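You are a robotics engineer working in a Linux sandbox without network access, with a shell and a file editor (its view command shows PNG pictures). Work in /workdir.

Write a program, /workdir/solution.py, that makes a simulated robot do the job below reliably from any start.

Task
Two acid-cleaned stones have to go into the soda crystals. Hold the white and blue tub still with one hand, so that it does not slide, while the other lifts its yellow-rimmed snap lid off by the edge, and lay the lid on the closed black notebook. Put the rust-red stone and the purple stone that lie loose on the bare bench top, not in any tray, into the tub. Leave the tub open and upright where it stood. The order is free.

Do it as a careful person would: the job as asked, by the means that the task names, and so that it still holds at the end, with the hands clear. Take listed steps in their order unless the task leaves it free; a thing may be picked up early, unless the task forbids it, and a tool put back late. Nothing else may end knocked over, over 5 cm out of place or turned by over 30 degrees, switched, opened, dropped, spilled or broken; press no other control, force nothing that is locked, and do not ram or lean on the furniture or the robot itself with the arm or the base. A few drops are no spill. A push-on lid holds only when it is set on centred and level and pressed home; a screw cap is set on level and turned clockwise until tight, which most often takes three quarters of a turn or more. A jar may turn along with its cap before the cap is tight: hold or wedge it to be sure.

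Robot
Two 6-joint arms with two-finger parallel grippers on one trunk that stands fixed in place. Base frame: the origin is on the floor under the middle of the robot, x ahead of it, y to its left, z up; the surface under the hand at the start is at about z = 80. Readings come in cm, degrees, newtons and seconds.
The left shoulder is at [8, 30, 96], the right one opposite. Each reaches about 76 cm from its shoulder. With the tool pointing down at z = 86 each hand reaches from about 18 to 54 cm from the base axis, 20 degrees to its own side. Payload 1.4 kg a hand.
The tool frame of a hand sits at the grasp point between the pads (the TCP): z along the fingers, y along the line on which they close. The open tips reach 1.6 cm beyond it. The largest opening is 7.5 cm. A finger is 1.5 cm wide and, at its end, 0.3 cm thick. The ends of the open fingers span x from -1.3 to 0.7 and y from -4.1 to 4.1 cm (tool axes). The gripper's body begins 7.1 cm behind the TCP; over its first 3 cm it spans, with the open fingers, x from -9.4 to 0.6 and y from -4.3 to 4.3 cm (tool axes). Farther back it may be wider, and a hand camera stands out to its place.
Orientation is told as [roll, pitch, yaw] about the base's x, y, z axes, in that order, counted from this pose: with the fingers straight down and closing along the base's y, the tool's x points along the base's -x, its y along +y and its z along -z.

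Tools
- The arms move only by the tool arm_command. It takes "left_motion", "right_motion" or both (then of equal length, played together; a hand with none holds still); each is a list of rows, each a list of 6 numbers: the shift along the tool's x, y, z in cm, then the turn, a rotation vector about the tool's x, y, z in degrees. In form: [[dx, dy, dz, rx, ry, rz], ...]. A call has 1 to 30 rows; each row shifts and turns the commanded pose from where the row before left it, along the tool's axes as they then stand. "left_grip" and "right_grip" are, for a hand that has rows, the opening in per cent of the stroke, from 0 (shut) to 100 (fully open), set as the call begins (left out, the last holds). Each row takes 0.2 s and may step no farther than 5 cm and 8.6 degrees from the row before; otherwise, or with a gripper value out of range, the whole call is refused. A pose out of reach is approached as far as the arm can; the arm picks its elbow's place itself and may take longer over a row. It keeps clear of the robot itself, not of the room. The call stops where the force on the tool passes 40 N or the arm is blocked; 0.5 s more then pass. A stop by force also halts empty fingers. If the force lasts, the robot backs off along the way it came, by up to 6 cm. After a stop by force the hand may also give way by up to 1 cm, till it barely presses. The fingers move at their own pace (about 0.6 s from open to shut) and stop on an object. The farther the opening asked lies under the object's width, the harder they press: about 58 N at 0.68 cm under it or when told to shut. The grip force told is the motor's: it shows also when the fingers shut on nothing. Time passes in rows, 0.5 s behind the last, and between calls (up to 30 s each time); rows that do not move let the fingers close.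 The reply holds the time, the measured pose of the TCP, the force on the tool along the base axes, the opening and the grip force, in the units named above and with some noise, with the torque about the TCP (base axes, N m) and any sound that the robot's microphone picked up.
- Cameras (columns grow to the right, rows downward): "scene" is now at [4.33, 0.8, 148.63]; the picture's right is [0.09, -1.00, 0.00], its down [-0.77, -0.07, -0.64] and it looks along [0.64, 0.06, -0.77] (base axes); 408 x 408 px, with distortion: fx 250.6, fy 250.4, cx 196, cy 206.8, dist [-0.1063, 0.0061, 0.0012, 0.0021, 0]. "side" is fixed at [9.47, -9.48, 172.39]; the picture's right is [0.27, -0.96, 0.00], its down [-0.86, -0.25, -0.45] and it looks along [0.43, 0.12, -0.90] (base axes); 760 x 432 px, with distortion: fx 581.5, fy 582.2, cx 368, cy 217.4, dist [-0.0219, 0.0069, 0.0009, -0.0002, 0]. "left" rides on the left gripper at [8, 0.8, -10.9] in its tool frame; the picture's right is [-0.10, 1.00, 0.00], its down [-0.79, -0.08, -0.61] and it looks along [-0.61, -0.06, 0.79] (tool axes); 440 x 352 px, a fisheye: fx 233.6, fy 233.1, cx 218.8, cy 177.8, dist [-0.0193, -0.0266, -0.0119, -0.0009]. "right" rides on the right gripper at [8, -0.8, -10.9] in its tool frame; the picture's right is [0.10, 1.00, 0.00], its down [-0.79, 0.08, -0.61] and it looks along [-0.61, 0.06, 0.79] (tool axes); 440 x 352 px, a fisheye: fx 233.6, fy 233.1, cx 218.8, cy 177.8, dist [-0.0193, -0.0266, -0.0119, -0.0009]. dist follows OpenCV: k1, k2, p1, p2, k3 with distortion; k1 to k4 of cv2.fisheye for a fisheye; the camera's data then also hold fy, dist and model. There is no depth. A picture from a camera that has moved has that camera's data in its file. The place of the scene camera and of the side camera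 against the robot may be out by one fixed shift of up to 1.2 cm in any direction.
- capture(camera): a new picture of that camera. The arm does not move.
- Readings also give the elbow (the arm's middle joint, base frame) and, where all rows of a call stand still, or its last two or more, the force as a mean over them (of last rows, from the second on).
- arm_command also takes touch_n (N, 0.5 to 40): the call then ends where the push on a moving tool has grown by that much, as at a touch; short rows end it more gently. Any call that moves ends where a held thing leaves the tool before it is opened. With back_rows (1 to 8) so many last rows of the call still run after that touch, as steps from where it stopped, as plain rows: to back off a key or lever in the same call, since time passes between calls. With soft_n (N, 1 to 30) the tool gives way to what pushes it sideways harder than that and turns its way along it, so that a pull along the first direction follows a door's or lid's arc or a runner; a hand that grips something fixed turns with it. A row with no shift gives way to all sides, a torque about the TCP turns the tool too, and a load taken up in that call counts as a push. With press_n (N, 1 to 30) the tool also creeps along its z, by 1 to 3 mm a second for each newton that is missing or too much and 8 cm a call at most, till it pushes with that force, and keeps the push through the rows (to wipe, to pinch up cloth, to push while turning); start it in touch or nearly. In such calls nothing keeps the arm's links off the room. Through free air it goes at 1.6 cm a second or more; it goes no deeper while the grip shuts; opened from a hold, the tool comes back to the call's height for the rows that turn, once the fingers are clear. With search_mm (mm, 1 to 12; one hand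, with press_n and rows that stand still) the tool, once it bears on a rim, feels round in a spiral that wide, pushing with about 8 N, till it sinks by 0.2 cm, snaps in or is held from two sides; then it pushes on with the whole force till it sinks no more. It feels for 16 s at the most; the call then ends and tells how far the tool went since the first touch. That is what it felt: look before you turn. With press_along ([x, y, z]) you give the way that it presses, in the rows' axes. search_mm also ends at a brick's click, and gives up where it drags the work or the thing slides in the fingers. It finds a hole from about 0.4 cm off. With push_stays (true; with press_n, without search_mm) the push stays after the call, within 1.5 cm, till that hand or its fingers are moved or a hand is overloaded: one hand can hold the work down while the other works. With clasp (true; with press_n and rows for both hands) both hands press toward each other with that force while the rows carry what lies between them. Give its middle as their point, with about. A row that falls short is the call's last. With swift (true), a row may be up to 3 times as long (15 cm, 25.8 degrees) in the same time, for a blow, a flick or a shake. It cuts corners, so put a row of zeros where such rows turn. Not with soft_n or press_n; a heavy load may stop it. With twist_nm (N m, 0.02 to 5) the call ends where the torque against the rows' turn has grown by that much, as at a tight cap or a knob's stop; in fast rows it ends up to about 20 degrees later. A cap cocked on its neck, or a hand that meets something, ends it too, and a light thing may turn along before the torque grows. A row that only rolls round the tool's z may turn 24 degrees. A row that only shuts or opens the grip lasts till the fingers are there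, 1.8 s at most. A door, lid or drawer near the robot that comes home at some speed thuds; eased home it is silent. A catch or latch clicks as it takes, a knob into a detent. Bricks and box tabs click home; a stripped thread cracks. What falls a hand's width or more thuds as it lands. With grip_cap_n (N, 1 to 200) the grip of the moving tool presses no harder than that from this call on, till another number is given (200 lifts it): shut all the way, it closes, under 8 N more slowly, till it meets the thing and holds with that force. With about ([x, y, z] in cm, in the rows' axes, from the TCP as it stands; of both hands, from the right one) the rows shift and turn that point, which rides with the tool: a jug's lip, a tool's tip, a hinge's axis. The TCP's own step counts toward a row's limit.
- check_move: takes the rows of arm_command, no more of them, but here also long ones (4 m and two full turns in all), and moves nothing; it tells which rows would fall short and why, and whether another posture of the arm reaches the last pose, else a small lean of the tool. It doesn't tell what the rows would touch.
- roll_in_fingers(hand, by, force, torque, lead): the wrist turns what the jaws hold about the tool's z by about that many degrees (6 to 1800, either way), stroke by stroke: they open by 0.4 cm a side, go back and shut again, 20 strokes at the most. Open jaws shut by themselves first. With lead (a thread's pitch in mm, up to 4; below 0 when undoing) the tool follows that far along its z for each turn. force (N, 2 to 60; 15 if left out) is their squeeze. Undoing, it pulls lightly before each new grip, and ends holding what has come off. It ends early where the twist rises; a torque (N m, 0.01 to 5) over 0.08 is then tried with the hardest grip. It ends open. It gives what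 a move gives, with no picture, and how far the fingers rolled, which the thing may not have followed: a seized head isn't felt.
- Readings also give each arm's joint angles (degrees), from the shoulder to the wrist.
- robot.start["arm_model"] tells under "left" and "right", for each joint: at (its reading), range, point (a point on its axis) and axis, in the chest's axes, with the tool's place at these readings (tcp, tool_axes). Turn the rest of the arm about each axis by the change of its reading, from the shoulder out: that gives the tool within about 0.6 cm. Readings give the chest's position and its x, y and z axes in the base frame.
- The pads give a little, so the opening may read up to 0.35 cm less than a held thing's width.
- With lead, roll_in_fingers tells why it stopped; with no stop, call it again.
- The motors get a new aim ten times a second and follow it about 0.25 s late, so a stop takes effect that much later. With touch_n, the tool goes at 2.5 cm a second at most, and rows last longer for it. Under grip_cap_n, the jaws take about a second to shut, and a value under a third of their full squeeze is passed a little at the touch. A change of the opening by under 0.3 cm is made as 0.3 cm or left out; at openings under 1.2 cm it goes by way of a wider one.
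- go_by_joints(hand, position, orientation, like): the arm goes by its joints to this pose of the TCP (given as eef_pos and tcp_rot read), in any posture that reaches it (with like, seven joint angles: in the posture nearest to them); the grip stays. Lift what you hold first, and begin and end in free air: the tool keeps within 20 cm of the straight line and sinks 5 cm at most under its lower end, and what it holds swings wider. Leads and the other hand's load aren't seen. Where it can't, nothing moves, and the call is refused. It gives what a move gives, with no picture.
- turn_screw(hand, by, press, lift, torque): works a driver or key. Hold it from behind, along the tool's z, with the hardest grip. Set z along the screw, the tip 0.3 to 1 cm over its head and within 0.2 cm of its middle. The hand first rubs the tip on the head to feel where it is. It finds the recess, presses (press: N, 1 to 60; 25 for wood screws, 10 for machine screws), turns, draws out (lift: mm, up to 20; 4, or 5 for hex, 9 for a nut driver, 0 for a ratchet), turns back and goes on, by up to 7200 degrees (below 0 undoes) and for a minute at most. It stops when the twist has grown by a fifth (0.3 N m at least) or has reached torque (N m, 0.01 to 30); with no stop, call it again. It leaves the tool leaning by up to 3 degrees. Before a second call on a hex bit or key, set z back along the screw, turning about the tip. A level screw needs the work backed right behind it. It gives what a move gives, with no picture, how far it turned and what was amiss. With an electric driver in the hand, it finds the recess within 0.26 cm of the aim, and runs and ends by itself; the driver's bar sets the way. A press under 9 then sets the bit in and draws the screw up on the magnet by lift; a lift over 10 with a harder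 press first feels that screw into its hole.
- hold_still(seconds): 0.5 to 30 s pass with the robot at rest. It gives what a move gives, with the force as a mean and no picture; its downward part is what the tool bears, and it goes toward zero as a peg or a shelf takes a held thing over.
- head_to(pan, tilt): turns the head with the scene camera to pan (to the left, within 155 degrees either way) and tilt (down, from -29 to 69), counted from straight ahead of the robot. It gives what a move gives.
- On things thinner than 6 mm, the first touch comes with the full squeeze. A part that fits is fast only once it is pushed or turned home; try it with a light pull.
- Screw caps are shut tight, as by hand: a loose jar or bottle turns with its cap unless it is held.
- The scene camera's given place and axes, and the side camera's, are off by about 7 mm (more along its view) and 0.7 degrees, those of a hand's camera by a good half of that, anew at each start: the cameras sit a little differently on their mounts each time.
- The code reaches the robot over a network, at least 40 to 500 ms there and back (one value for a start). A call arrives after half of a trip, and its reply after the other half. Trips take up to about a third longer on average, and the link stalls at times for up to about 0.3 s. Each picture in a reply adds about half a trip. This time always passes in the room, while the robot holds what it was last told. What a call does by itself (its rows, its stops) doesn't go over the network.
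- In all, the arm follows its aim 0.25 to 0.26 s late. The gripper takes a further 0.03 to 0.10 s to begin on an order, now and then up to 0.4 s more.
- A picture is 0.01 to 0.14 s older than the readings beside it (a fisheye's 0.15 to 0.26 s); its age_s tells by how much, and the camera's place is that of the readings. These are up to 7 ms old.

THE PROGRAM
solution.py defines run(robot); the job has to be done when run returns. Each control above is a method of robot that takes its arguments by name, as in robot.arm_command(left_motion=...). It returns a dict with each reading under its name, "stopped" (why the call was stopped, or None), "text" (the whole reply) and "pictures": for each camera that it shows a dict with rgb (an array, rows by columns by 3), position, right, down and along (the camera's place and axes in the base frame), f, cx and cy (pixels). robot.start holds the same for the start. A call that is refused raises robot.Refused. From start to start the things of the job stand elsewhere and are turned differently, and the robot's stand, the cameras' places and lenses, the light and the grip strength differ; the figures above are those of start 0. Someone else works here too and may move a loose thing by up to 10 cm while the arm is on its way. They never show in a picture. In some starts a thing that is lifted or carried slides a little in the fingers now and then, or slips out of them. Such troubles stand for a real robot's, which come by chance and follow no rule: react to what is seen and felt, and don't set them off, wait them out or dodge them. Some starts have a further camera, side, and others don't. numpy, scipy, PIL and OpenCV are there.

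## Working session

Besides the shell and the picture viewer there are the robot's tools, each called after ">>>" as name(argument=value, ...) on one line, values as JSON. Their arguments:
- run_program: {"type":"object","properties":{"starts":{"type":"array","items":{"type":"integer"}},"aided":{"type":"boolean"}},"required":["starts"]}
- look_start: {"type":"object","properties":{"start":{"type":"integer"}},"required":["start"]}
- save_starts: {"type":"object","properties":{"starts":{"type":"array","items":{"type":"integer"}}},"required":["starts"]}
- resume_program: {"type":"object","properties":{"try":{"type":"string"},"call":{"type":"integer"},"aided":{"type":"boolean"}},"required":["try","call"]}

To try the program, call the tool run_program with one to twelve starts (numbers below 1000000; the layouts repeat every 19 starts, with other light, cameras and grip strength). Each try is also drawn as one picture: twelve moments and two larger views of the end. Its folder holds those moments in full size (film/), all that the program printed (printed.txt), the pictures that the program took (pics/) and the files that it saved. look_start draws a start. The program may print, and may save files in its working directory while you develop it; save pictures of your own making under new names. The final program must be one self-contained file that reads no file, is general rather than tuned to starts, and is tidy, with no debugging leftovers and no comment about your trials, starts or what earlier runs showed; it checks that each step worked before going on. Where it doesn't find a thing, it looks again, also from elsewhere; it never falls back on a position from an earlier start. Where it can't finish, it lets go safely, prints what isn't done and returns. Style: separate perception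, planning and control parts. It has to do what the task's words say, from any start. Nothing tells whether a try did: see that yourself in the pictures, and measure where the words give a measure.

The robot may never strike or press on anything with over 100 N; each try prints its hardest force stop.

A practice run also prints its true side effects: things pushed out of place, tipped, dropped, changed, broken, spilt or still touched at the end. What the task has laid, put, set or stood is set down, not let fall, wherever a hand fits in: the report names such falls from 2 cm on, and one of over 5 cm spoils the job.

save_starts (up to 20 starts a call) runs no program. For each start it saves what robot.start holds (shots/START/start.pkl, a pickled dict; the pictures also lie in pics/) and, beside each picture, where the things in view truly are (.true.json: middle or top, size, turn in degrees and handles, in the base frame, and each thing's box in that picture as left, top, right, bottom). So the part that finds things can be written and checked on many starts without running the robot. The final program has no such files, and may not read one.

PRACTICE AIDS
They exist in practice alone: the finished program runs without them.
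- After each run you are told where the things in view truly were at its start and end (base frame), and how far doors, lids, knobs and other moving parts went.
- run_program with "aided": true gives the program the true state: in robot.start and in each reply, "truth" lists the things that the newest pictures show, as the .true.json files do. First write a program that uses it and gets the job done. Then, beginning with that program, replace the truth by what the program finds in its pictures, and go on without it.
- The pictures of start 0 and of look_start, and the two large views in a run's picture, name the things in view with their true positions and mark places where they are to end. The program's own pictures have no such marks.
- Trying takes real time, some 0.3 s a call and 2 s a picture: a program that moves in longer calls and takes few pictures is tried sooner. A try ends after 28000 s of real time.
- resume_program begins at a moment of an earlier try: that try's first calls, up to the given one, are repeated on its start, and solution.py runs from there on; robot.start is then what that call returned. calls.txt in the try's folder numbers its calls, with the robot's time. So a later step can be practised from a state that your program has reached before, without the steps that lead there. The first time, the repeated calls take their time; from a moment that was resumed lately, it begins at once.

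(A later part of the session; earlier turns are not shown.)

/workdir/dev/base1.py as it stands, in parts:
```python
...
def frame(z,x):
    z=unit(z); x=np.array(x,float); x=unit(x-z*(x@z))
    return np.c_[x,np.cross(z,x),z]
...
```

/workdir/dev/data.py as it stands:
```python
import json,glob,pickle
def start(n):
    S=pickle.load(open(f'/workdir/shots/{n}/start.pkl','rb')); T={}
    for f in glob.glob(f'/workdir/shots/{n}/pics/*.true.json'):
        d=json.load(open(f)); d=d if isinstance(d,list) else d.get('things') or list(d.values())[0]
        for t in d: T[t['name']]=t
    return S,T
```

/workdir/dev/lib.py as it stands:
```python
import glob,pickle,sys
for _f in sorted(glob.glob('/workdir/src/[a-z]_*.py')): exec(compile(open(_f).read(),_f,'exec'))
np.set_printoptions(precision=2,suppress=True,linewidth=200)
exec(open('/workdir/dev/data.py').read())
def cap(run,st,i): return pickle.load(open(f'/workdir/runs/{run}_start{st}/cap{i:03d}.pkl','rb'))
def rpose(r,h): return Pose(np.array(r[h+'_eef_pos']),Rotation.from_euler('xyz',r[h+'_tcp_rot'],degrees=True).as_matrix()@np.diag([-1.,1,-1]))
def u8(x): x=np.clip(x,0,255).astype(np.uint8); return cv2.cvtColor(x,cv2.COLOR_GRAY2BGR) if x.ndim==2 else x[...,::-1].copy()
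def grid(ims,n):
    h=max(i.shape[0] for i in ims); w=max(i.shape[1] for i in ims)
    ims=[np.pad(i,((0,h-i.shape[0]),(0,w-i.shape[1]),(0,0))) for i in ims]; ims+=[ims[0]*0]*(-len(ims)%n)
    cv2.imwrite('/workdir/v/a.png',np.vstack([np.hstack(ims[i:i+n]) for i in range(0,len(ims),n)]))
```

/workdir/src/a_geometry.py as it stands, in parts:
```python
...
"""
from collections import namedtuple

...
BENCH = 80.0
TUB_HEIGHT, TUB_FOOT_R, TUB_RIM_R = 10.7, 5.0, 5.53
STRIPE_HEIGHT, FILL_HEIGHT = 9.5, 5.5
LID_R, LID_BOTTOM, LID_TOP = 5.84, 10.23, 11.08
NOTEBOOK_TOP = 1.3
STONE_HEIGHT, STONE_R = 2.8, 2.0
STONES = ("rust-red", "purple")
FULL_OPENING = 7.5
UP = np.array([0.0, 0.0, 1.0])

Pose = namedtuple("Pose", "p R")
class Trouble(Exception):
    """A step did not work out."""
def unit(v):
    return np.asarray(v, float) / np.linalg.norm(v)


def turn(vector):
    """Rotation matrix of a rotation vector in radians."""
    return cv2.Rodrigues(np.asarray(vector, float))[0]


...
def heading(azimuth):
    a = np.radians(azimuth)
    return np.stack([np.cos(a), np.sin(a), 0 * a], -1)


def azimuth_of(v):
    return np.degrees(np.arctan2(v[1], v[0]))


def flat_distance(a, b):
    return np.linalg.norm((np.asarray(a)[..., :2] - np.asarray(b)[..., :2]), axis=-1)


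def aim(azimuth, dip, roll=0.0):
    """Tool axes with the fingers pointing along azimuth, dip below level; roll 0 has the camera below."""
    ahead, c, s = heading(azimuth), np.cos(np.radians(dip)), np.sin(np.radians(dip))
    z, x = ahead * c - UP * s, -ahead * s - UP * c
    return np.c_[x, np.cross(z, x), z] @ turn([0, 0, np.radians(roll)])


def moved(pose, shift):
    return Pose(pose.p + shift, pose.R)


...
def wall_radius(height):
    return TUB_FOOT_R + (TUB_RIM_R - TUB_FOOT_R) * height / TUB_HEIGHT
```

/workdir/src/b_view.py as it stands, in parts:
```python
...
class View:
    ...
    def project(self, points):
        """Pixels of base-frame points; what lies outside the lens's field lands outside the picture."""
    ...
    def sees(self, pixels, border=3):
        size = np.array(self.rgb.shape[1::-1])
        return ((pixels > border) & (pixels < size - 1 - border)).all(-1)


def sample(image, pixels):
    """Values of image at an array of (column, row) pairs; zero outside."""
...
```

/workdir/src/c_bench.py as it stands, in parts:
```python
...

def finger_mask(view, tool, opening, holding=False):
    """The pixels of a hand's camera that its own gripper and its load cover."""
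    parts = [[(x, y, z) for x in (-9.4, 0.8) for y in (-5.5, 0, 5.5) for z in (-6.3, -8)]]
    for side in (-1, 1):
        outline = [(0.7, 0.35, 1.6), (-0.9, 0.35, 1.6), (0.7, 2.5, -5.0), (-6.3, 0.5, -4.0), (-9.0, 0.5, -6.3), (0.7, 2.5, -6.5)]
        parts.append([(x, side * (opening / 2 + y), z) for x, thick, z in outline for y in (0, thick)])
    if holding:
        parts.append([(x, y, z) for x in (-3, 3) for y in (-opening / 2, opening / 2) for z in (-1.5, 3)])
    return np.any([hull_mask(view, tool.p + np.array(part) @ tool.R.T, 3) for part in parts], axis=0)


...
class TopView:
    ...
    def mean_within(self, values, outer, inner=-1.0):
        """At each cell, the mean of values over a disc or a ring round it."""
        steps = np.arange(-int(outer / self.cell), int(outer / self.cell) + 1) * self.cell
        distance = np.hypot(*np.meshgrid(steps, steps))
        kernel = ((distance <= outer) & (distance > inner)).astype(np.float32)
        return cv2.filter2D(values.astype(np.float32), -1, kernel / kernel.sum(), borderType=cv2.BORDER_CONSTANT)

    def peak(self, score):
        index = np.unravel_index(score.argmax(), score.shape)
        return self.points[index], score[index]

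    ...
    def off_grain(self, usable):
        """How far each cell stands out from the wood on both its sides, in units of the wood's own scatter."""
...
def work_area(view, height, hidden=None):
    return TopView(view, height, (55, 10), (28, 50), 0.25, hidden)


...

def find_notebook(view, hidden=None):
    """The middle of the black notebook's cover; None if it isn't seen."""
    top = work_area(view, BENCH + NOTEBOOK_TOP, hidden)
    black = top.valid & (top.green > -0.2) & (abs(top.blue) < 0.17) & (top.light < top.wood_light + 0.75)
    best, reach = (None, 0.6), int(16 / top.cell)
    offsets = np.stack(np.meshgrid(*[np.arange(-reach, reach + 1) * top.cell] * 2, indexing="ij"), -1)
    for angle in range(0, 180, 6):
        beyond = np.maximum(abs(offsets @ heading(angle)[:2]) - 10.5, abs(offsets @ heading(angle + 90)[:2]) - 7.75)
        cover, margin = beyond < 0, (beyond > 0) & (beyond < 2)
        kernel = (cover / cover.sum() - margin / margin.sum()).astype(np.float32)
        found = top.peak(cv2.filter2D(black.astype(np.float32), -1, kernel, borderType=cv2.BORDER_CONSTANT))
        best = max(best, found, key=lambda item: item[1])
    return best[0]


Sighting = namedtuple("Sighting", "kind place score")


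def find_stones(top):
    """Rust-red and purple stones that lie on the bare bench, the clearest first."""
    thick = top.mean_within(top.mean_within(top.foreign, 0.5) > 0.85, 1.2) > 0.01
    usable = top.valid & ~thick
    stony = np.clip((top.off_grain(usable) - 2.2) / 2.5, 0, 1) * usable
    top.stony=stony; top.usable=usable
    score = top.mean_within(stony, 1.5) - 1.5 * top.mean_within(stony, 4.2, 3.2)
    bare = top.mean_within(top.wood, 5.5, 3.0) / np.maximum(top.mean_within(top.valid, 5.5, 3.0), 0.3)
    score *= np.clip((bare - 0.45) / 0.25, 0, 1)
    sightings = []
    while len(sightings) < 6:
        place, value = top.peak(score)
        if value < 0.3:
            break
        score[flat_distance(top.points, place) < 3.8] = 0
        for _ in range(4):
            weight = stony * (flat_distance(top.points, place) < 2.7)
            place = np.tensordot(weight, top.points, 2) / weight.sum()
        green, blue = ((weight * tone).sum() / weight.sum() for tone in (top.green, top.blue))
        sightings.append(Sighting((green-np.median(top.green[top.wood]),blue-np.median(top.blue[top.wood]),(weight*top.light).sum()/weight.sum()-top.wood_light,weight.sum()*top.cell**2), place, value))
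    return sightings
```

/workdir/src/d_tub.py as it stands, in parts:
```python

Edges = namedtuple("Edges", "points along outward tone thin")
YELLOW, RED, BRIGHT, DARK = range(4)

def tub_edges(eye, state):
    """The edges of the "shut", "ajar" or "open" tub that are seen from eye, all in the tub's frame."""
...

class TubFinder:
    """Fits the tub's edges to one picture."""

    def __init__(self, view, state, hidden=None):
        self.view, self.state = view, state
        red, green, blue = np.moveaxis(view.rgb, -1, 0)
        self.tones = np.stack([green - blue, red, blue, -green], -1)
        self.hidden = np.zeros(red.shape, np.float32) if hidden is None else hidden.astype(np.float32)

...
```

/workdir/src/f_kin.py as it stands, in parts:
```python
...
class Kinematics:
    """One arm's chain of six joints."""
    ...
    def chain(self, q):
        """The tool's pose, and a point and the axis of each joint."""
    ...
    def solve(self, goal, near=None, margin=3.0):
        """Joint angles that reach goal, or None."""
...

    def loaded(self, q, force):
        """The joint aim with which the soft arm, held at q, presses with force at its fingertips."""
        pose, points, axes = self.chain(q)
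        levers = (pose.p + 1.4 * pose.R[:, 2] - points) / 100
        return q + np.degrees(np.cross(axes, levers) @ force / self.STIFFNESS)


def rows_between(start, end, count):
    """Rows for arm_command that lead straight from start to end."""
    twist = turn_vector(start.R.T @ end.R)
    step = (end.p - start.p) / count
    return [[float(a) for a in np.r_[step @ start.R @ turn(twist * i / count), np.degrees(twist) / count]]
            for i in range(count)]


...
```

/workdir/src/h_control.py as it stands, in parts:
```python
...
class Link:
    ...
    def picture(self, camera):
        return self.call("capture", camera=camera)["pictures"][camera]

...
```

```bash
cd /workdir && python3 - <<'E'
import re
s=open('src/d_tub.py').read()
head=s[:s.index('class TubFinder')]
head=head.replace("YELLOW, RED, BRIGHT, DARK = range(4)","YELLOW, RED, BRIGHT, DARK, GREY = range(5)")
new=head+'''def notebook_edges(eye):
    """The notebook's outline as seen from eye, in its own frame."""
    points, along, outward = [], [], []
    for index, out in enumerate(heading(np.arange(0, 360, 90))):
        half, length = NOTEBOOK_HALF[index % 2], NOTEBOOK_HALF[1 - index % 2]
        for step in np.arange(1 - length, length - 0.9, 0.6):
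            points.append(out * half + np.cross(UP, out) * step + UP * NOTEBOOK_TOP * (eye @ out < half))
            along.append(np.cross(UP, out))
            outward.append(out)
    return Edges(np.array(points), np.array(along), np.array(outward), np.full(len(points), GREY), np.zeros(len(points), bool))


class EdgeFinder:
    """Finds the pose of an upright thing by fitting its edges to one picture."""

    def __init__(self, view, model, hidden=None):
        self.view, self.model = view, model
        red, green, blue = np.moveaxis(view.rgb, -1, 0)
        self.tones = [green - blue, red.copy(), blue.copy(), -green, blue - red]
        self.hidden = np.zeros(red.shape, np.float32) if hidden is None else hidden.astype(np.float32)

    def edges(self, pose):
        """The edges in view, and for each point its pixel and the directions along and across the edge there."""
        edges = self.model((self.view.p - pose.p) @ pose.R)
        at, ahead, outside = (self.view.project(pose.p + (edges.points + 0.05 * step) @ pose.R.T)
                              for step in (0, edges.along, edges.outward))
        along = (ahead - at) / (np.linalg.norm(ahead - at, axis=1, keepdims=True) + 1e-9)
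        across = along[:, ::-1] * [-1, 1]
        return edges, at, along, across * np.sign(((outside - at) * across).sum(1, keepdims=True))

    def shown(self, pixels, border=3):
        return self.view.sees(pixels, border) & (sample(self.hidden, pixels) < 0.1)

    def guesses(self, near, reach, count=4):
        """Near itself, and the shifts of it within reach whose outline matches best."""
        edges, _, _, across = self.edges(near)
        width = 0.4 * self.view.focal[0] / np.linalg.norm(near.p - self.view.p)
        steps = np.arange(-reach, reach + 0.1, 0.6)
        places = near.p + np.stack(np.meshgrid(steps, steps, [-2.0, 0.0, 2.0]), -1).reshape(-1, 3)
        score = np.zeros(len(places))
        for tone in (YELLOW, BRIGHT, GREY):
            chosen = np.flatnonzero(edges.tone == tone)[::2]
            if len(chosen):
                image = cv2.GaussianBlur(self.tones[tone], (0, 0), 0.7 * width)
                pixels = self.view.project(places[:, None] + edges.points[chosen] @ near.R.T)
                inner, outer = (sample(image, pixels + side * width * across[chosen]) for side in (-1, 1))
                score += (np.clip(inner - outer, -20, 40) * self.shown(pixels, width + 2)).sum(1)
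        yield near
        for _ in range(count):
            place = places[score.argmax()]
            score[np.linalg.norm(places - place, axis=1) < 2.5] = -np.inf
            yield Pose(place, near.R)

    def match(self, pose, width):
        """Model points, the edge pixels found within width of them, their normals, and how many were sought."""
        edges, at, along, across = self.edges(pose)
        steps = np.arange(-width - 2, width + 2.1, 0.5)
        lines = at[:, None] + steps[:, None] * across[:, None]
        profile = np.zeros(lines.shape[:2])
        for tone in set(edges.tone):
            mine = edges.tone == tone
            profile[mine] = np.mean([sample(self.tones[tone], lines[mine] + side * along[mine, None]) for side in (-1, 0, 1)], 0)
        before, middle, after = profile[:, :-8], profile[:, 4:-4], profile[:, 8:]
        groove = np.where(np.minimum(before, after) > middle, (before + after) / 2, np.minimum(before, after)) - middle
        strength = np.where(edges.thin[:, None], groove, profile[:, 2:-6] - profile[:, 6:-2])
        best = np.clip(strength.argmax(1), 1, strength.shape[1] - 2)
        a, b, c = (strength[np.arange(len(best)), best + k] for k in (-1, 0, 1))
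        offset = steps[best + 4] + 0.5 * np.clip(0.5 * (a - c) / np.minimum(a - 2 * b + c, -1e-6), -1, 1)
        found = at + offset[:, None] * across
        good = self.shown(at) & self.shown(found) & (b > 7) & (b >= a) & (b >= c)
        return edges.points[good], found[good], across[good], max(self.shown(at).sum(), 0.6 * len(at))

    def fit(self, guess, free):
        """The pose next to guess, and the share of edges that agree; the first free ones of 3 shifts and 3 turns vary."""
        def changed(change):
            change = np.r_[change, np.zeros(6 - free)]
            return Pose(guess.p + change[:3], turn(change[3:]) @ guess.R)

        def misses(change):
            pose = changed(change)
            return np.r_[((self.view.project(pose.p + points @ pose.R.T) - found) * across).sum(1), 5 * pose.R[:2, 2]]

        change = np.zeros(free)
        for width in (8, 5, 3, 2, 2):
            points, found, across, sought = self.match(changed(change), width)
            if len(points) < 15:
                return Fit(guess, 0.0)
            change = least_squares(misses, change, loss="cauchy", f_scale=max(0.5, width / 4), max_nfev=25).x
        pose = changed(change)
        return Fit(pose, (abs(misses(change)[:-2]) < 1).sum() / sought * (pose.R[2, 2] > np.cos(np.radians(10))))

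    def search(self, near, reach, free=5):
        """The best fit within reach of near. A middling one is tried again from poses round it."""
        best = max((self.fit(guess, free) for guess in self.guesses(near, reach)), key=lambda fit: fit.share)
        for change in np.vstack([np.eye(3), -np.eye(3)]) if free > 3 else []:
            if best.share < 0.9:
                R = turn(0.06 * change * [1, 1, 0]) @ best.pose.R
                guess = Pose(best.pose.p + 9 * (best.pose.R - R)[:, 2] + change * UP, R)
                best = max(best, self.fit(guess, free), key=lambda fit: fit.share)
        return best


def find_tub(view, state, near, reach, hidden=None, free=5):
    """The tub's frame, within reach of the pose near; None if it isn't seen."""
    fit = EdgeFinder(view, lambda eye: tub_edges(eye, state), hidden).search(near, reach, free)
    return fit.pose if fit.share > 0.5 else None


def fit_notebook(view, near, reach, hidden):
    """The notebook's frame, within reach of the pose near; None if it isn't seen."""
    fit = EdgeFinder(view, notebook_edges, hidden).search(near, reach, 6)
    return fit.pose if fit.share > 0.45 else None
'''
new=new.replace('Edges = namedtuple("Edges", "points along outward tone thin")','Edges = namedtuple("Edges", "points along outward tone thin")\nFit = namedtuple("Fit", "pose share")')
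open('src/d_tub.py','w').write(new)

s=open('src/a_geometry.py').read()
s=s.replace("NOTEBOOK_TOP = 1.3\n","NOTEBOOK_HALF, NOTEBOOK_TOP = (10.5, 7.75), 1.3\n")
s=s.replace('''def moved(pose''','''def upright(place, yaw=0.0):
    return Pose(np.array([place[0], place[1], BENCH]), turn(UP * np.radians(yaw)))


def moved(pose''')
open('src/a_geometry.py','w').write(s)

s=open('src/c_bench.py').read()
s=s.replace('''def finger_mask(view, tool, opening, holding=False):
    """The pixels of a hand's camera that its own gripper and its load cover."""''','''def finger_mask(view, tool, opening, load=None):
    """The pixels of a hand's camera that its own gripper covers, and the load spanned by points in tool axes."""''')
s=s.replace('''    if holding:
        parts.append([(x, y, z) for x in (-3, 3) for y in (-opening / 2, opening / 2) for z in (-1.5, 3)])
''','''    if load is not None:
        parts.append(load)
''')
a=s.index('def find_notebook'); b=s.index('Sighting =')
s=s[:a]+'''def find_notebook(view, hidden=None):
    """The frame of the black notebook, roughly; None if it isn't seen."""
    top = work_area(view, BENCH + NOTEBOOK_TOP, hidden)
    black = top.valid & (top.green > -0.2) & (abs(top.blue) < 0.17) & (top.light < top.wood_light + 0.75)
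    best, reach = (None, 0.6), int(16 / top.cell)
    offsets = np.stack(np.meshgrid(*[np.arange(-reach, reach + 1) * top.cell] * 2, indexing="ij"), -1)
    for yaw in range(0, 180, 6):
        beyond = (abs(offsets @ heading(np.array([yaw, yaw + 90]))[:, :2].T) - NOTEBOOK_HALF).max(-1)
        cover, margin = beyond < 0, (beyond > 0) & (beyond < 2)
        kernel = (cover / cover.sum() - margin / margin.sum()).astype(np.float32)
        place, score = top.peak(cv2.filter2D(black.astype(np.float32), -1, kernel, borderType=cv2.BORDER_CONSTANT))
        best = max(best, (upright(place, yaw), score), key=lambda item: item[1])
    return best[0]


'''+s[b:]
a=s.index('def find_stones')
s=s[:a]+'''def stone_kind(green, blue, light):
    """Which stone a patch is, by how its tones differ from the wood's; None if neither."""
    if 0.08 < green < 0.36 and 0.11 < blue < 0.5 and 0.12 < light < 0.7:
        return "purple"
    if 0.04 < green < 0.22 and -0.12 < blue <= 0.11 and -0.05 < light < 0.65:
        return "rust-red"
    return None


def find_stones(top):
    """Rust-red and purple stones that lie on the bare bench, the clearest first."""
    usable = top.valid & (top.mean_within(top.mean_within(top.foreign, 0.5) > 0.85, 1.2) < 0.01)
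    stony = np.clip((top.off_grain(usable) - 2.2) / 2.5, 0, 1) * usable
    score = top.mean_within(stony, 1.5) - 1.5 * top.mean_within(stony, 4.2, 3.2)
    bare = top.mean_within(top.wood, 5.5, 3.0) / np.maximum(top.mean_within(top.valid, 5.5, 3.0), 0.3)
    score *= np.clip((bare - 0.45) / 0.25, 0, 1)
    sightings = []
    for _ in range(8):
        place, value = top.peak(score)
        if value < 0.4:
            break
        score[flat_distance(top.points, place) < 3.8] = 0
        for _ in range(4):
            weight = stony * (flat_distance(top.points, place) < 2.7)
            place = np.tensordot(weight, top.points, 2) / weight.sum()
        kind = stone_kind(*(np.average(tone, weights=weight) - np.median(tone[top.wood])
                            for tone in (top.green, top.blue, top.light)))
        if kind and weight.sum() * top.cell ** 2 > 6:
            sightings.append(Sighting(kind, place, value))
    return sightings


def find_clutter(top):
    """Upright cylinders (x, y, radius, height) round all that stands on the bench; what is large is taken as tall."""
    front = top.points[np.argmax(top.wood.sum(1) > 0.5 * top.valid.sum(1)), 0, 0]
    solid = ndimage.binary_opening(top.mean_within(top.foreign & (top.points[..., 0] > front + 1.5), 0.8) > 0.5, iterations=2)
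    labels, _ = ndimage.label(solid)
    height = np.where(np.bincount(labels.ravel())[labels] * top.cell ** 2 > 120, 8.5, 3.0)
    cylinders = np.dstack([top.points[..., :2], np.full(solid.shape, 0.5), height])
    return cylinders[::4, ::4][solid[::4, ::4]]
'''
open('src/c_bench.py','w').write(s)

s=open('src/f_kin.py').read()
a=s.index('    def loaded'); b=s.index('def rows_between')
s=s[:a]+'''    def loaded(self, q, force, ahead):
        """The joint aim with which the soft arm, held at q, presses with force along a line through the TCP plus ahead."""
        pose, points, axes = self.chain(q)
        return q + np.degrees(np.cross(axes, (pose.p + ahead - points) / 100) @ force / self.STIFFNESS)

    def reaches(self, poses):
        q = None
        for pose in poses:
            q = self.solve(pose, q, margin=5.0)
            if q is None:
                return False
        return True

    def can_press(self, pose, force, ahead):
        q = self.solve(pose)
        aimed = None if q is None else self.loaded(q, force, ahead)
        return q is not None and (aimed > self.limits[:, 0]).all() and (aimed < self.limits[:, 1]).all()

    def bearing(self, place):
        return azimuth_of(place - self.points[0])


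'''+s[b:]
open('src/f_kin.py','w').write(s)
E
cat > src/g_plan.py <<'E'


def hand_points(opening):
    """Points on the gripper and its camera, in tool axes."""
    points = []
    for side in (-1, 1):
        for z in (1.6, 0.8, 0.0, -1.0, -2.0, -3.0, -4.0, -5.5):
            for x, thick in zip(np.linspace(0.7, z - 2.4, 4), np.linspace(min(0.73 - 0.27 * z, 2.0), 0.4, 4)):
                points.append((x, side * (opening / 2 + thick), z))
    points += [(x, y, z) for x in (-9.4, -6, -3, 0.6) for y in (-4.5, 0, 4.5) for z in (-6.5, -10, -14)]
    points += [(x, y, z) for x in (3.5, 6.5, 9.6) for y in (-2, 2) for z in (-9.3, -12.5)]
    return np.array(points)


def clearance(pose, opening, cylinders):
    """The least distance between the hand and upright cylinders (x, y, radius, height)."""
    cylinders = cylinders[flat_distance(cylinders, pose.p) < 25]
    points = (pose.p + hand_points(opening) @ pose.R.T)[:, None]
    beside = flat_distance(points, cylinders) - cylinders[:, 2]
    above = points[..., 2] - BENCH - cylinders[:, 3]
    inside = np.minimum(np.maximum(beside, above), 0)
    return (np.hypot(np.maximum(beside, 0), np.maximum(above, 0)) + inside).min(initial=99.0)


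def cylinder(place, radius, height):
    return np.array([[place[0], place[1], radius, height]])


# Poses at the tub are given in its own frame: the origin under its middle, z along its axis.
# Phi is the azimuth of a place on its wall.

def brace_pose(azimuth, gap=0.0, dip=24.0):
    """The open fingers as a V round the wall, just clear of the lid's skirt."""
    height = LID_BOTTOM - 0.1 - 0.6 * np.tan(np.radians(45 + dip))
    distance = np.sqrt(wall_radius(height) ** 2 - (FULL_OPENING / 2) ** 2) + gap
    R = aim(azimuth, dip)
    return Pose(UP * height - heading(azimuth) * distance - R @ [-0.9, 0, 1.6], R)


def brace_lookout(azimuth):
    return Pose(UP * 17 - heading(azimuth) * 15, aim(azimuth, 40))


def thumb_tip(pose, opening):
    """The corner of the lower fingertip that bears on the wall."""
    return pose.p + pose.R @ [0.7, -np.sign(pose.R[2, 1]) * (opening / 2 + 0.3), 1.6]


def thumb_pose(phi, dip, gap=0.0, height=9.0):
    """The shut fingers, one above the other, with a corner at the wall under the skirt.

    They are rolled so that the upper one, as they open, rises just clear of the wall into the skirt."""
    rolled = [aim(phi - 150, dip, roll) for roll in np.arange(-120, -60, 0.5)]
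    R = min(rolled, key=lambda R: abs(np.sign(R[2, 1]) * R[:, 1] @ heading(phi) - np.sin(np.radians(7.0))))
    return Pose(heading(phi) * (wall_radius(height) + gap) + UP * height - thumb_tip(Pose(np.zeros(3), R), 0.0), R)


def thumb_lookout(phi):
    return Pose(UP * 17 + heading(phi + 20) * 14, aim(phi - 150, 24, -90))


def pinch_pose(phi, dip, radius, height):
    """The fingers, one above the other, with the middle between their tips at radius and height."""
    R = aim(phi - 175, dip, -90)
    return Pose(heading(phi) * radius + UP * height - 1.6 * R[:, 2], R)


OpeningPlan = namedtuple("OpeningPlan", "brace thumb thumb_dip pinch pinch_dip")


def plan_opening(left, right, foot, clutter):
    """From where the right hand braces the tub, and where the left one pries and then pinches the lid."""
    def first(options, fits):
        return next((option for option in options if fits(option)), None)

    def good(arm, pose, opening, more):
        poses = [moved(other, foot) for other in [pose] + more]
        return arm.reaches(poses) and clearance(poses[0], opening, clutter) > 1.0

    def pries(phi, dip):
        return (good(left, thumb_pose(phi, dip), 2.0, [thumb_pose(phi, dip, 3.0), thumb_lookout(phi)])
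                and left.can_press(moved(thumb_pose(phi, dip), foot), -24 * heading(phi), np.zeros(3)))

    def pinches(phi, dip):
        return good(left, pinch_pose(phi, dip, 5.5, 11), 2.6, [pinch_pose(phi, dip, 9, 11), pinch_pose(phi, dip, 9, 16)])

    def braces(azimuth, phi):
        return (right.reaches([moved(pose, foot) for pose in (brace_pose(azimuth, -1), brace_pose(azimuth, 4), brace_lookout(azimuth))])
                and right.can_press(moved(brace_pose(azimuth), foot), 24 * heading(phi), 5.7 * heading(azimuth)))

    for slack in (12, 24, 34):
        for dip in (8, 12, 16, 20):
            for phi in (92, 84, 100, 76, 68):
                brace = first(range(phi, phi - slack - 1, -4), lambda azimuth: braces(azimuth, phi))
                if brace is not None and pries(phi, dip):
                    pinch = first(product((8, 12, 16, 20), (phi + 16, phi + 8, phi + 24, phi)), lambda option: pinches(*option[::-1]))
                    if pinch:
                        return OpeningPlan(brace, phi, dip, *pinch[::-1])
    raise Trouble("the tub stands where the two hands can't take it between them")


def lay_pose(notebook, azimuth, height):
    """The pinching fingers at height over the cover, with the lid sloping down from them over its middle."""
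    return Pose(notebook.p + UP * (NOTEBOOK_TOP + height) - 6.3 * heading(azimuth), aim(azimuth, 30, -90))


def plan_lay(left, notebook, clutter):
    for azimuth in (-45, -30, -60, -15, 0):
        if (left.reaches([lay_pose(notebook, azimuth, height) for height in (14, 6, 0)])
                and clearance(lay_pose(notebook, azimuth, 2), 2.4, clutter) > 1.0):
            return azimuth
    raise Trouble("the notebook lies out of the left hand's reach")


def grasp_pose(stone, R):
    """The open fingers round a stone with this middle, their tips just above the bench."""
    tcp = stone - R @ [-0.3, 0, 0.6]
    tcp[2] = stone[2] - STONE_HEIGHT / 2 + 0.4 - (R @ [0.7, 0, 1.6])[2]
    return Pose(tcp, R)


def stone_lookout(stone, R, height):
    return Pose(stone + UP * height - heading(azimuth_of(R[:, 2])) * 0.35 * height, R)


def plan_grasp(arm, stone, obstacles):
    """The hand's axes for taking a stone, and their merit; None if it is out of reach."""
    options = []
    for dip, offset in product((68, 60, 52, 46, 41), range(-75, 76, 15)):
        R = aim(arm.bearing(stone) + offset, dip)
        grasp = grasp_pose(stone, R)
        path = [grasp, moved(grasp, 2 * R[:, 2] - 2 * UP), moved(grasp, 3 * UP), stone_lookout(stone, R, 7), moved(grasp, 9 * UP)]
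        room = min(clearance(pose, FULL_OPENING, obstacles) for pose in path)
        options.append((2 * min(room, 2.5) + min(room, 0) * 5 - (68 - dip) / 12 - abs(offset) / 60, R, path))
    for merit, R, path in sorted(options, key=lambda option: -option[0]):
        if arm.reaches(path + [stone_lookout(stone, R, 15), moved(path[0], 15 * UP)]):
            return R, merit
    return None


def tub_lookout(R):
    return Pose(UP * 17.5 - heading(azimuth_of(R[:, 2])) * 8, R)


def plan_entry(arm, foot):
    """The hand's axes for reaching into the tub; None if it is too far off."""
    for dip in (67, 60, 54, 48):
        R = aim(arm.bearing(foot), dip)
        if arm.reaches([Pose(foot + UP * height + heading(azimuth_of(R[:, 2])) * 3, R) for height in (7, 17)]):
            return R
    return None


def plan_release(R, opening, taken):
    """The pose in which to let go of a stone: as low as the wall allows, and away from the places taken."""
    fingers = hand_points(opening + RELEASE_GAP) @ R.T
    options = []
    for x, y, lift in product(np.arange(-2.4, 2.5, 0.4), np.arange(-2.4, 2.5, 0.4), (0.5, 1.0, 1.5, 2.0, 3.0, 4.0)):
        spot = np.array([x, y, FILL_HEIGHT + STONE_HEIGHT / 2 + lift])
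        pose = grasp_pose(spot, R)
        points = pose.p + fingers
        radius, above = flat_distance(points, np.zeros(2)), points[:, 2] - TUB_HEIGHT
        room = np.hypot(np.maximum(above, 0), np.where(radius < 8, np.maximum(TUB_RIM_R - 0.2 - radius, 0), radius - 8)).min()
        apart = min([flat_distance(spot, other) for other in taken], default=2.0 + np.hypot(x, y))
        under = STONE_HEIGHT * np.clip((4.2 - apart) / 2, 0, 1) if taken else 0.0
        if room > 0.7 and np.hypot(x, y) < 2.45 and lift > under:
            options.append((min(apart, 4.6) - 0.9 * lift, pose, spot))
    if not options:
        raise Trouble("the hand doesn't fit into the tub")
    return max(options, key=lambda option: option[0])[1:]


def plan_handover(giver, taker, near, obstacles):
    """A free place on the bench at which one arm can leave a stone for the other, and the giver's axes there."""
    places = [near + [x, y, 0] for x in range(-24, 1, 3) for y in range(-9, 25, 3)]
    for place in sorted(places, key=lambda place: flat_distance(place, near)):
        free = (flat_distance(obstacles, place) - obstacles[:, 2]).min() > 8
        if free and place[0] > 42 and flat_distance(place, taker.points[0]) < 60:
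            plans = [plan_grasp(arm, place, obstacles) for arm in (giver, taker)]
            if all(plans):
                return place, plans[0][0]
    raise Trouble("there is no free place that both hands reach")
E
sed -i 's/^from collections import namedtuple/from collections import namedtuple\nfrom itertools import product/; s/^FULL_OPENING = 7.5/FULL_OPENING, RELEASE_GAP = 7.5, 0.9/' src/a_geometry.py
cat > dev/t13.py <<'E'
exec(open('/workdir/dev/lib.py').read())
import time
for n in range(19):
    S,T=start(n); K={h:Kinematics(S['arm_model'][h],np.array(S['chest position'])) for h in('left','right')}
    t=time.time()
    c=lambda k:np.array(T[k]['centre'])
    foot=upright(c('lid')).p; nb=upright(c('notebook'))
    tray=np.array([[nb.p[0]+15+dx,nb.p[1]-29+dy,.5,8.5] for dx in range(0,20) for dy in range(0,50) if dx<2 or dy<2])
    st=[c('field-found jasper'),c('field-found fluorite')]
    s=f"{n} {foot[:2]} {tuple(plan_opening(K['left'],K['right'],foot,tray))} lay {plan_lay(K['left'],nb,np.vstack([tray,cylinder(foot,5.6,10.7)]))}"
    ad=lambda R:f'{azimuth_of(R[:,2]):.0f}/{np.degrees(-np.arcsin(R[2,2])):.0f}'
    for h in K:
        R=plan_entry(K[h],foot); s+=f' | {h[0]} '
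        if R is not None:
            P,sp=plan_release(R,3.8,[]); P2,sp2=plan_release(R,3.8,[sp]); s+=f'{ad(R)} off{np.hypot(*sp[:2]):.1f} l{sp[2]-6.9:.1f} d{flat_distance(sp,sp2):.1f} l{sp2[2]-6.9:.1f}'
        for i in (0,1):
            g=plan_grasp(K[h],st[i],np.vstack([tray,cylinder(foot,5.6,10.7),cylinder(st[1-i],2.4,3)]))
            s+=f" {'JF'[i]} "+(f'{ad(g[0])} m{g[1]:.1f}' if g else '-')
    print(s,f'{time.time()-t:.1f}s')
E
python3 dev/t13.py
```

```text
0 [44.2 16.5] (92, 92, 8, 108, 8) lay -45 | l -19/67 off1.3 l0.5 d3.0 l3.0 J 15/60 m3.0 F -35/52 m0.9 | r  J 22/52 m3.1 F 27/60 m4.1 1.0s
1 [63.1 11.7] (72, 84, 8, 100, 8) lay -45 | l  J -33/60 m4.3 F - | r  J 32/60 m4.3 F 13/46 m3.2 1.1s
2 [42.9 -0.4] (92, 92, 8, 108, 8) lay -45 | l -40/67 off1.1 l0.5 d3.1 l3.0 J - F -43/46 m-4.2 | r 39/67 off1.1 l0.5 d3.1 l3.0 J 10/68 m5.0 F 62/46 m-5.2 1.4s
3 [43.7 14.2] (92, 92, 8, 108, 8) lay -45 | l -23/67 off1.3 l0.5 d3.0 l3.0 J -21/60 m4.1 F - | r 50/48 off2.3 l0.5 d4.5 l4.0 J 34/68 m5.0 F - 1.4s
4 [53.  16.8] (88, 92, 8, 108, 8) lay -45 | l -16/67 off1.3 l0.5 d3.0 l3.0 J -47/60 m4.3 F - | r  J 29/68 m5.0 F 21/46 m3.2 1.2s
5 [50.1 11.1] (92, 92, 8, 108, 8) lay -45 | l -23/67 off1.3 l0.5 d3.0 l3.0 J -3/46 m2.7 F - | r  J 28/52 m3.7 F 14/52 m3.7 1.3s
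6 [64.  15.7] (68, 92, 8, 108, 8) lay -45 | l  J -28/52 m3.7 F - | r  J 31/46 m3.2 F 15/41 m2.8 2.0s
7 [39.9  8.7] (92, 92, 8, 108, 8) lay -45 | l -32/67 off1.4 l0.5 d3.2 l3.0 J 10/52 m2.7 F 5/60 m0.6 | r 49/60 off1.7 l0.5 d3.1 l3.0 J 33/68 m5.0 F 33/68 m3.0 0.5s
8 [49.1  3.1] (92, 92, 8, 108, 8) lay -45 | l -32/60 off1.4 l0.5 d2.9 l3.0 J -47/46 m3.2 F - | r 38/54 off2.0 l0.5 d3.4 l3.0 J 20/68 m5.0 F 16/41 m2.8 1.2s
9 [45.1 21.9] (92, 92, 8, 116, 8) lay -45 | l -12/67 off1.3 l0.5 d3.3 l3.0 J -10/60 m4.1 F - | r  J 37/46 m3.2 F 18/52 m3.7 1.2s
10 [50.5 13. ] (92, 92, 8, 108, 8) lay -45 | l -21/67 off1.3 l0.5 d3.0 l3.0 J - F -37/46 m3.2 | r  J 12/68 m5.0 F 25/60 m4.3 1.0s
11 [43.7 12.3] (92, 92, 8, 108, 8) lay -45 | l -25/67 off1.3 l0.5 d3.0 l3.0 J -39/60 m4.3 F 24/41 m-0.8 | r 48/48 off2.3 l0.5 d4.5 l4.0 J 31/68 m5.0 F - 1.1s
12 [44.1 16.7] (92, 92, 8, 108, 8) lay -45 | l -19/67 off1.3 l0.5 d3.0 l3.0 J -51/68 m5.0 F -37/52 m3.7 | r  J 34/68 m5.0 F 42/60 m4.1 0.6s
13 [46.9 -0.1] (92, 92, 8, 108, 8) lay -45 | l -36/60 off2.0 l1.0 d3.4 l3.0 J -60/46 m-11.1 F - | r 36/60 off2.0 l1.0 d3.4 l3.0 J 59/46 m-9.4 F - 1.8s
14 [43.  12.3] (92, 92, 8, 108, 8) lay -45 | l -26/67 off1.3 l0.5 d3.0 l3.0 J - F -2/52 m3.2 | r 49/48 off2.3 l0.5 d4.5 l4.0 J 18/60 m4.3 F 30/52 m3.7 1.3s
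15 [55.7  6.6] (88, 92, 8, 108, 8) lay -45 | l -25/54 off1.8 l0.5 d4.1 l4.0 J -4/41 m-1.5 F - | r  J 25/52 m2.7 F 46/46 m2.3 1.2s
16 [43.9  0.2] (92, 92, 8, 108, 8) lay -45 | l -38/67 off1.1 l0.5 d3.1 l3.0 J 0/41 m-0.8 F -31/41 m-11.2 | r 39/67 off1.1 l0.5 d3.1 l3.0 J 23/68 m4.9 F 55/41 m-0.5 1.3s
17 [42.3 13. ] (92, 92, 8, 108, 8) lay -45 | l -25/67 off1.3 l0.5 d3.0 l3.0 J -45/52 m3.7 F - | r 50/48 off2.3 l0.5 d4.5 l4.0 J 26/68 m5.0 F 17/46 m3.2 1.6s
18 [56.3 14.1] (84, 92, 8, 108, 8) lay -45 | l -18/60 off1.6 l0.5 d3.3 l3.0 J -17/52 m3.4 F - | r  J 47/52 m3.2 F 55/41 m0.5 1.3s
```

```bash
cd /workdir && python3 - <<'E'
s=open('src/g_plan.py').read()
a=s.index('def grasp_pose'); b=s.index('def plan_handover')
s=s[:a]+'''def grasp_pose(stone, R):
    """The open fingers round a stone with this middle, their tips just above the bench."""
    tcp = stone - R @ HELD_STONE
    tcp[2] = stone[2] - STONE_HEIGHT / 2 + 0.4 - (R @ [0.7, 0, 1.6])[2]
    return Pose(tcp, R)


def lookout(place, R, height, back):
    """Above and short of a place; the higher, the flatter the hand has to be held."""
    azimuth, dip = azimuth_of(R[:, 2]), np.degrees(np.arcsin(-R[2, 2]))
    return Pose(place + UP * height - heading(azimuth) * back, aim(azimuth, min(dip, 55) if height > 10 else dip))


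def stone_lookouts(stone, R):
    return [lookout(stone, R, 15, 6), lookout(stone, R, 7, 3)]


Grasp = namedtuple("Grasp", "merit R opening")


def plan_grasp(arm, stone, obstacles):
    """How to take a stone with most room for the hand; None if it is out of reach."""
    options = []
    for dip, offset, opening in product((68, 60, 52, 46, 41, 37), range(-70, 71, 10), (FULL_OPENING, 6.5)):
        R = aim(arm.bearing(stone) + offset, dip)
        grasp = grasp_pose(stone, R)
        path = [grasp, moved(grasp, 3 * UP), stone_lookouts(stone, R)[1]]
        room = min(clearance(pose, opening, obstacles) for pose in path)
        cost = (68 - dip) / 16 + max(44 - dip, 0) / 5 + abs(offset) / 70 + (FULL_OPENING - opening)
        options.append(Grasp(2 * min(room, 2.5) + 5 * min(room - 0.5, 0) - cost, R, opening))
    for option in sorted(options, key=lambda option: -option.merit):
        beyond = grasp_pose(stone + unit(stone - arm.points[0]) - 1.5 * UP, option.R)
        if arm.reaches([beyond, moved(beyond, 4 * UP)] + stone_lookouts(stone, option.R)):
            return option
    return None


Release = namedtuple("Release", "merit pose spot")


def tub_lookout(R):
    return lookout(np.zeros(3), R, 17.5, 8)


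def plan_release(arm, foot, opening, taken):
    """Where in the tub to let go of a stone: as low as the wall allows, and beside the spots taken. None if out of reach."""
    steps = np.arange(-2.7, 2.8, 0.3)
    spots = np.array([spot for spot in product(steps, steps, np.arange(0.5, 3.6, 0.5)) if np.hypot(*spot[:2]) < 2.75])
    apart = np.min([flat_distance(spots, other) for other in taken] or [1.2 + np.hypot(*spots.T[:2])], axis=0)
    clear = spots[:, 2] > STONE_HEIGHT * np.clip((3.9 - apart) / 2.2, 0, 1) * bool(taken)
    merit = np.minimum(apart, 4.2) - spots[:, 2]
    spots[:, 2] += FILL_HEIGHT + STONE_HEIGHT / 2
    options = []
    for dip, offset in product((76, 68, 60, 54, 48, 43), (0, -30, 30)):
        R = aim(arm.bearing(foot) + offset, dip)
        points = spots[:, None] + (hand_points(opening + RELEASE_GAP) - HELD_STONE) @ R.T
        radius, above = np.hypot(points[..., 0], points[..., 1]), np.maximum(points[..., 2] - TUB_HEIGHT, 0)
        room = np.hypot(above, np.where(radius < 8, np.maximum(TUB_RIM_R - 0.15 - radius, 0), radius - 8)).min(1)
        total = np.where(clear & (room > 0.6), merit + 0.2 * room - abs(offset) / 100, -np.inf)
        spot = spots[total.argmax()]
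        options.append(Release(total.max(), Pose(spot - R @ HELD_STONE, R), spot))
    for option in sorted(options, key=lambda option: -option.merit):
        beyond = moved(option.pose, foot + unit(foot - arm.points[0]))
        if option.merit > -1 and arm.reaches([beyond, moved(beyond, 6 * UP), moved(tub_lookout(beyond.R), foot)]):
            return option
    return None


'''+s[b:]
s=s.replace("return place, plans[0][0]","return place, plans[0].R")
open('src/g_plan.py','w').write(s)
s=open('src/f_kin.py').read()
s=s.replace("q = self.solve(pose, q, margin=5.0)","q = self.solve(pose, q)")
open('src/f_kin.py','w').write(s)
s=open('src/a_geometry.py').read()
s=s.replace("UP = np.array","HELD_STONE = np.array([-0.1, 0.0, 0.7])  # its middle, in tool axes\nUP = np.array")
open('src/a_geometry.py','w').write(s)
s=open('dev/t13.py').read()
a=s.index("        R=plan_entry"); b=s.index("        for i in (0,1)")
s=s[:a]+'''        R=plan_release(K[h],foot,3.8,[]); s+=f' | {h[0]} '
        if R is not None:
            s+=f'{ad(R.pose.R)} off{np.hypot(*R.spot[:2]):.1f} l{R.spot[2]-6.9:.1f} '
            for h2 in K:
                R2=plan_release(K[h2],foot,3.8,[R.spot])
                if R2: s+=f'({h2[0]} {ad(R2.pose.R)} d{flat_distance(R.spot,R2.spot):.1f} l{R2.spot[2]-6.9:.1f})'
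'''+s[b:].replace("f'{ad(g[0])} m{g[1]:.1f}'","f'{ad(g.R)} w{g.opening} m{g.merit:.1f}'")
s=s.replace("""s=f"{n} {foot[:2]} {tuple(plan_opening(K['left'],K['right'],foot,tray))} lay {plan_lay(K['left'],nb,np.vstack([tray,cylinder(foot,5.6,10.7)]))}\"""",'s=f"{n}"')
open('dev/t13.py','w').write(s)
E
python3 dev/t13.py
```

```text
0 | l -19/48 off2.6 l0.5 (l -19/76 d3.5 l0.5)(r 81/43 d3.9 l1.0) J 20/68 w7.5 m4.2 F -35/60 w7.5 m4.5 | r 51/48 off2.3 l0.5 (l -49/48 d3.6 l0.5)(r 51/48 d3.8 l3.0) J 27/60 w7.5 m4.4 F 27/68 w7.5 m5.0 2.6s
1 | l -18/48 off2.5 l0.5 (l -18/54 d3.1 l2.0) J -33/68 w7.5 m5.0 F - | r  J 32/68 w7.5 m5.0 F 13/52 w7.5 m4.0 3.5s
2 | l -40/48 off2.3 l0.5 (l -40/76 d3.8 l1.0)(r 69/48 d4.0 l0.5) J - F -28/46 w7.5 m-0.1 | r 39/48 off2.3 l0.5 (l -70/48 d4.0 l0.5)(r 39/76 d3.8 l1.0) J 10/68 w7.5 m5.0 F 52/46 w6.5 m-2.9 3.6s
3 | l -23/48 off2.4 l0.5 (l -23/76 d4.0 l1.0)(r 80/48 d4.0 l0.5) J -26/68 w7.5 m4.9 F -28/37 w7.5 m-0.1 | r 50/48 off2.3 l0.5 (l -53/48 d3.6 l0.5)(r 50/54 d3.0 l2.0) J 34/68 w7.5 m5.0 F 24/41 w7.5 m2.7 3.1s
4 | l -16/48 off2.5 l0.5 (l -16/76 d4.0 l1.0) J -47/68 w7.5 m5.0 F -33/37 w7.5 m1.7 | r  J 29/68 w7.5 m5.0 F 21/52 w7.5 m4.0 2.5s
5 | l -23/48 off2.4 l0.5 (l -23/76 d4.0 l1.0)(r 73/43 d3.9 l1.0) J -13/52 w7.5 m3.7 F - | r 43/43 off2.5 l1.0 (l -53/48 d3.9 l0.5)(r 43/48 d4.0 l3.0) J 28/60 w7.5 m4.5 F 14/60 w7.5 m4.5 3.2s
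6 | l -14/48 off2.5 l0.5 (l -14/54 d3.1 l2.0) J -28/60 w7.5 m4.5 F - | r  J 31/52 w7.5 m4.0 F 15/46 w7.5 m3.6 3.7s
7 | l -32/48 off2.4 l0.5 (l -32/76 d3.9 l1.0)(r 79/48 d4.0 l0.5) J 0/68 w7.5 m4.3 F 20/68 w7.5 m4.1 | r 49/48 off2.3 l0.5 (l -62/48 d3.9 l0.5)(r 49/68 d3.4 l1.5) J 33/68 w7.5 m5.0 F 33/68 w7.5 m5.0 1.7s
8 | l -32/48 off2.4 l0.5 (l -32/68 d3.5 l1.5)(r 68/48 d3.8 l0.5) J -47/52 w7.5 m4.0 F - | r 38/48 off2.3 l0.5 (l -62/48 d3.7 l0.5)(r 38/60 d3.8 l2.5) J 20/68 w7.5 m5.0 F 16/46 w7.5 m3.6 3.2s
9 | l -12/48 off2.5 l0.5 (l -12/76 d4.0 l1.0) J -15/68 w7.5 m4.9 F - | r  J 37/52 w7.5 m4.0 F 18/60 w7.5 m4.5 3.9s
10 | l -21/48 off2.6 l0.5 (l -21/76 d4.2 l1.0)(r 44/43 d2.8 l1.5) J - F -37/52 w7.5 m4.0 | r 44/43 off2.5 l1.0 (l -51/48 d3.6 l0.5)(r 44/48 d3.8 l3.0) J 12/68 w7.5 m5.0 F 25/68 w7.5 m5.0 3.5s
11 | l -25/48 off2.4 l0.5 (l -25/76 d3.8 l1.0)(r 78/48 d4.0 l0.5) J -39/68 w7.5 m5.0 F 29/46 w7.5 m2.6 | r 48/48 off2.3 l0.5 (l -55/48 d3.9 l0.5)(r 48/60 d4.0 l2.5) J 31/68 w7.5 m5.0 F 35/41 w7.5 m-0.8 2.5s
12 | l -19/48 off2.6 l0.5 (l -19/76 d3.5 l0.5)(r 81/43 d3.9 l1.0) J -51/68 w7.5 m5.0 F -37/60 w7.5 m4.5 | r 51/48 off2.3 l0.5 (l -49/48 d3.6 l0.5)(r 51/48 d3.8 l3.0) J 34/68 w7.5 m5.0 F 27/68 w7.5 m5.0 1.9s
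13 | l -36/48 off2.6 l0.5 (l -36/68 d3.7 l1.5)(r 66/48 d3.9 l0.5) J -80/41 w6.5 m-2.0 F -38/37 w6.5 m-3.7 | r 36/48 off2.6 l0.5 (l -66/48 d3.9 l0.5)(r 36/68 d3.2 l1.0) J 79/41 w7.5 m-1.2 F 25/41 w7.5 m0.6 3.9s
14 | l -26/48 off2.4 l0.5 (l -26/76 d3.8 l1.0)(r 79/48 d4.0 l0.5) J -41/41 w7.5 m2.7 F -12/60 w7.5 m4.2 | r 49/48 off2.3 l0.5 (l -56/48 d3.9 l0.5)(r 49/60 d4.0 l2.5) J 18/68 w7.5 m5.0 F 30/60 w7.5 m4.5 2.6s
15 | l -25/48 off2.4 l0.5 (l -25/60 d4.0 l2.5)(r 36/43 d2.8 l1.5) J 6/41 w7.5 m0.7 F - | r 36/43 off2.6 l1.0 (l -55/48 d3.7 l0.5)(r 36/48 d4.1 l3.0) J 25/52 w7.5 m3.7 F 36/60 w7.5 m4.2 4.3s
16 | l -38/48 off2.3 l0.5 (l -38/76 d3.8 l1.0)(r 69/48 d4.0 l0.5) J 5/41 w7.5 m0.2 F -41/46 w7.5 m-6.5 | r 39/48 off2.3 l0.5 (l -68/48 d4.0 l0.5)(r 39/76 d3.8 l1.0) J 23/68 w7.5 m5.0 F 65/46 w7.5 m3.1 2.6s
17 | l -25/48 off2.4 l0.5 (l -25/76 d3.8 l1.0)(r 80/48 d4.0 l0.5) J -45/60 w7.5 m4.5 F - | r 50/48 off2.3 l0.5 (l -55/48 d3.9 l0.5)(r 50/60 d4.0 l2.5) J 26/68 w7.5 m5.0 F 17/52 w7.5 m4.0 4.6s
18 | l -18/48 off2.5 l0.5 (l -18/68 d3.7 l1.5) J -12/60 w7.5 m4.2 F -31/46 w7.5 m1.1 | r  J 32/60 w7.5 m4.5 F 5/52 w7.5 m3.7 3.6s
```

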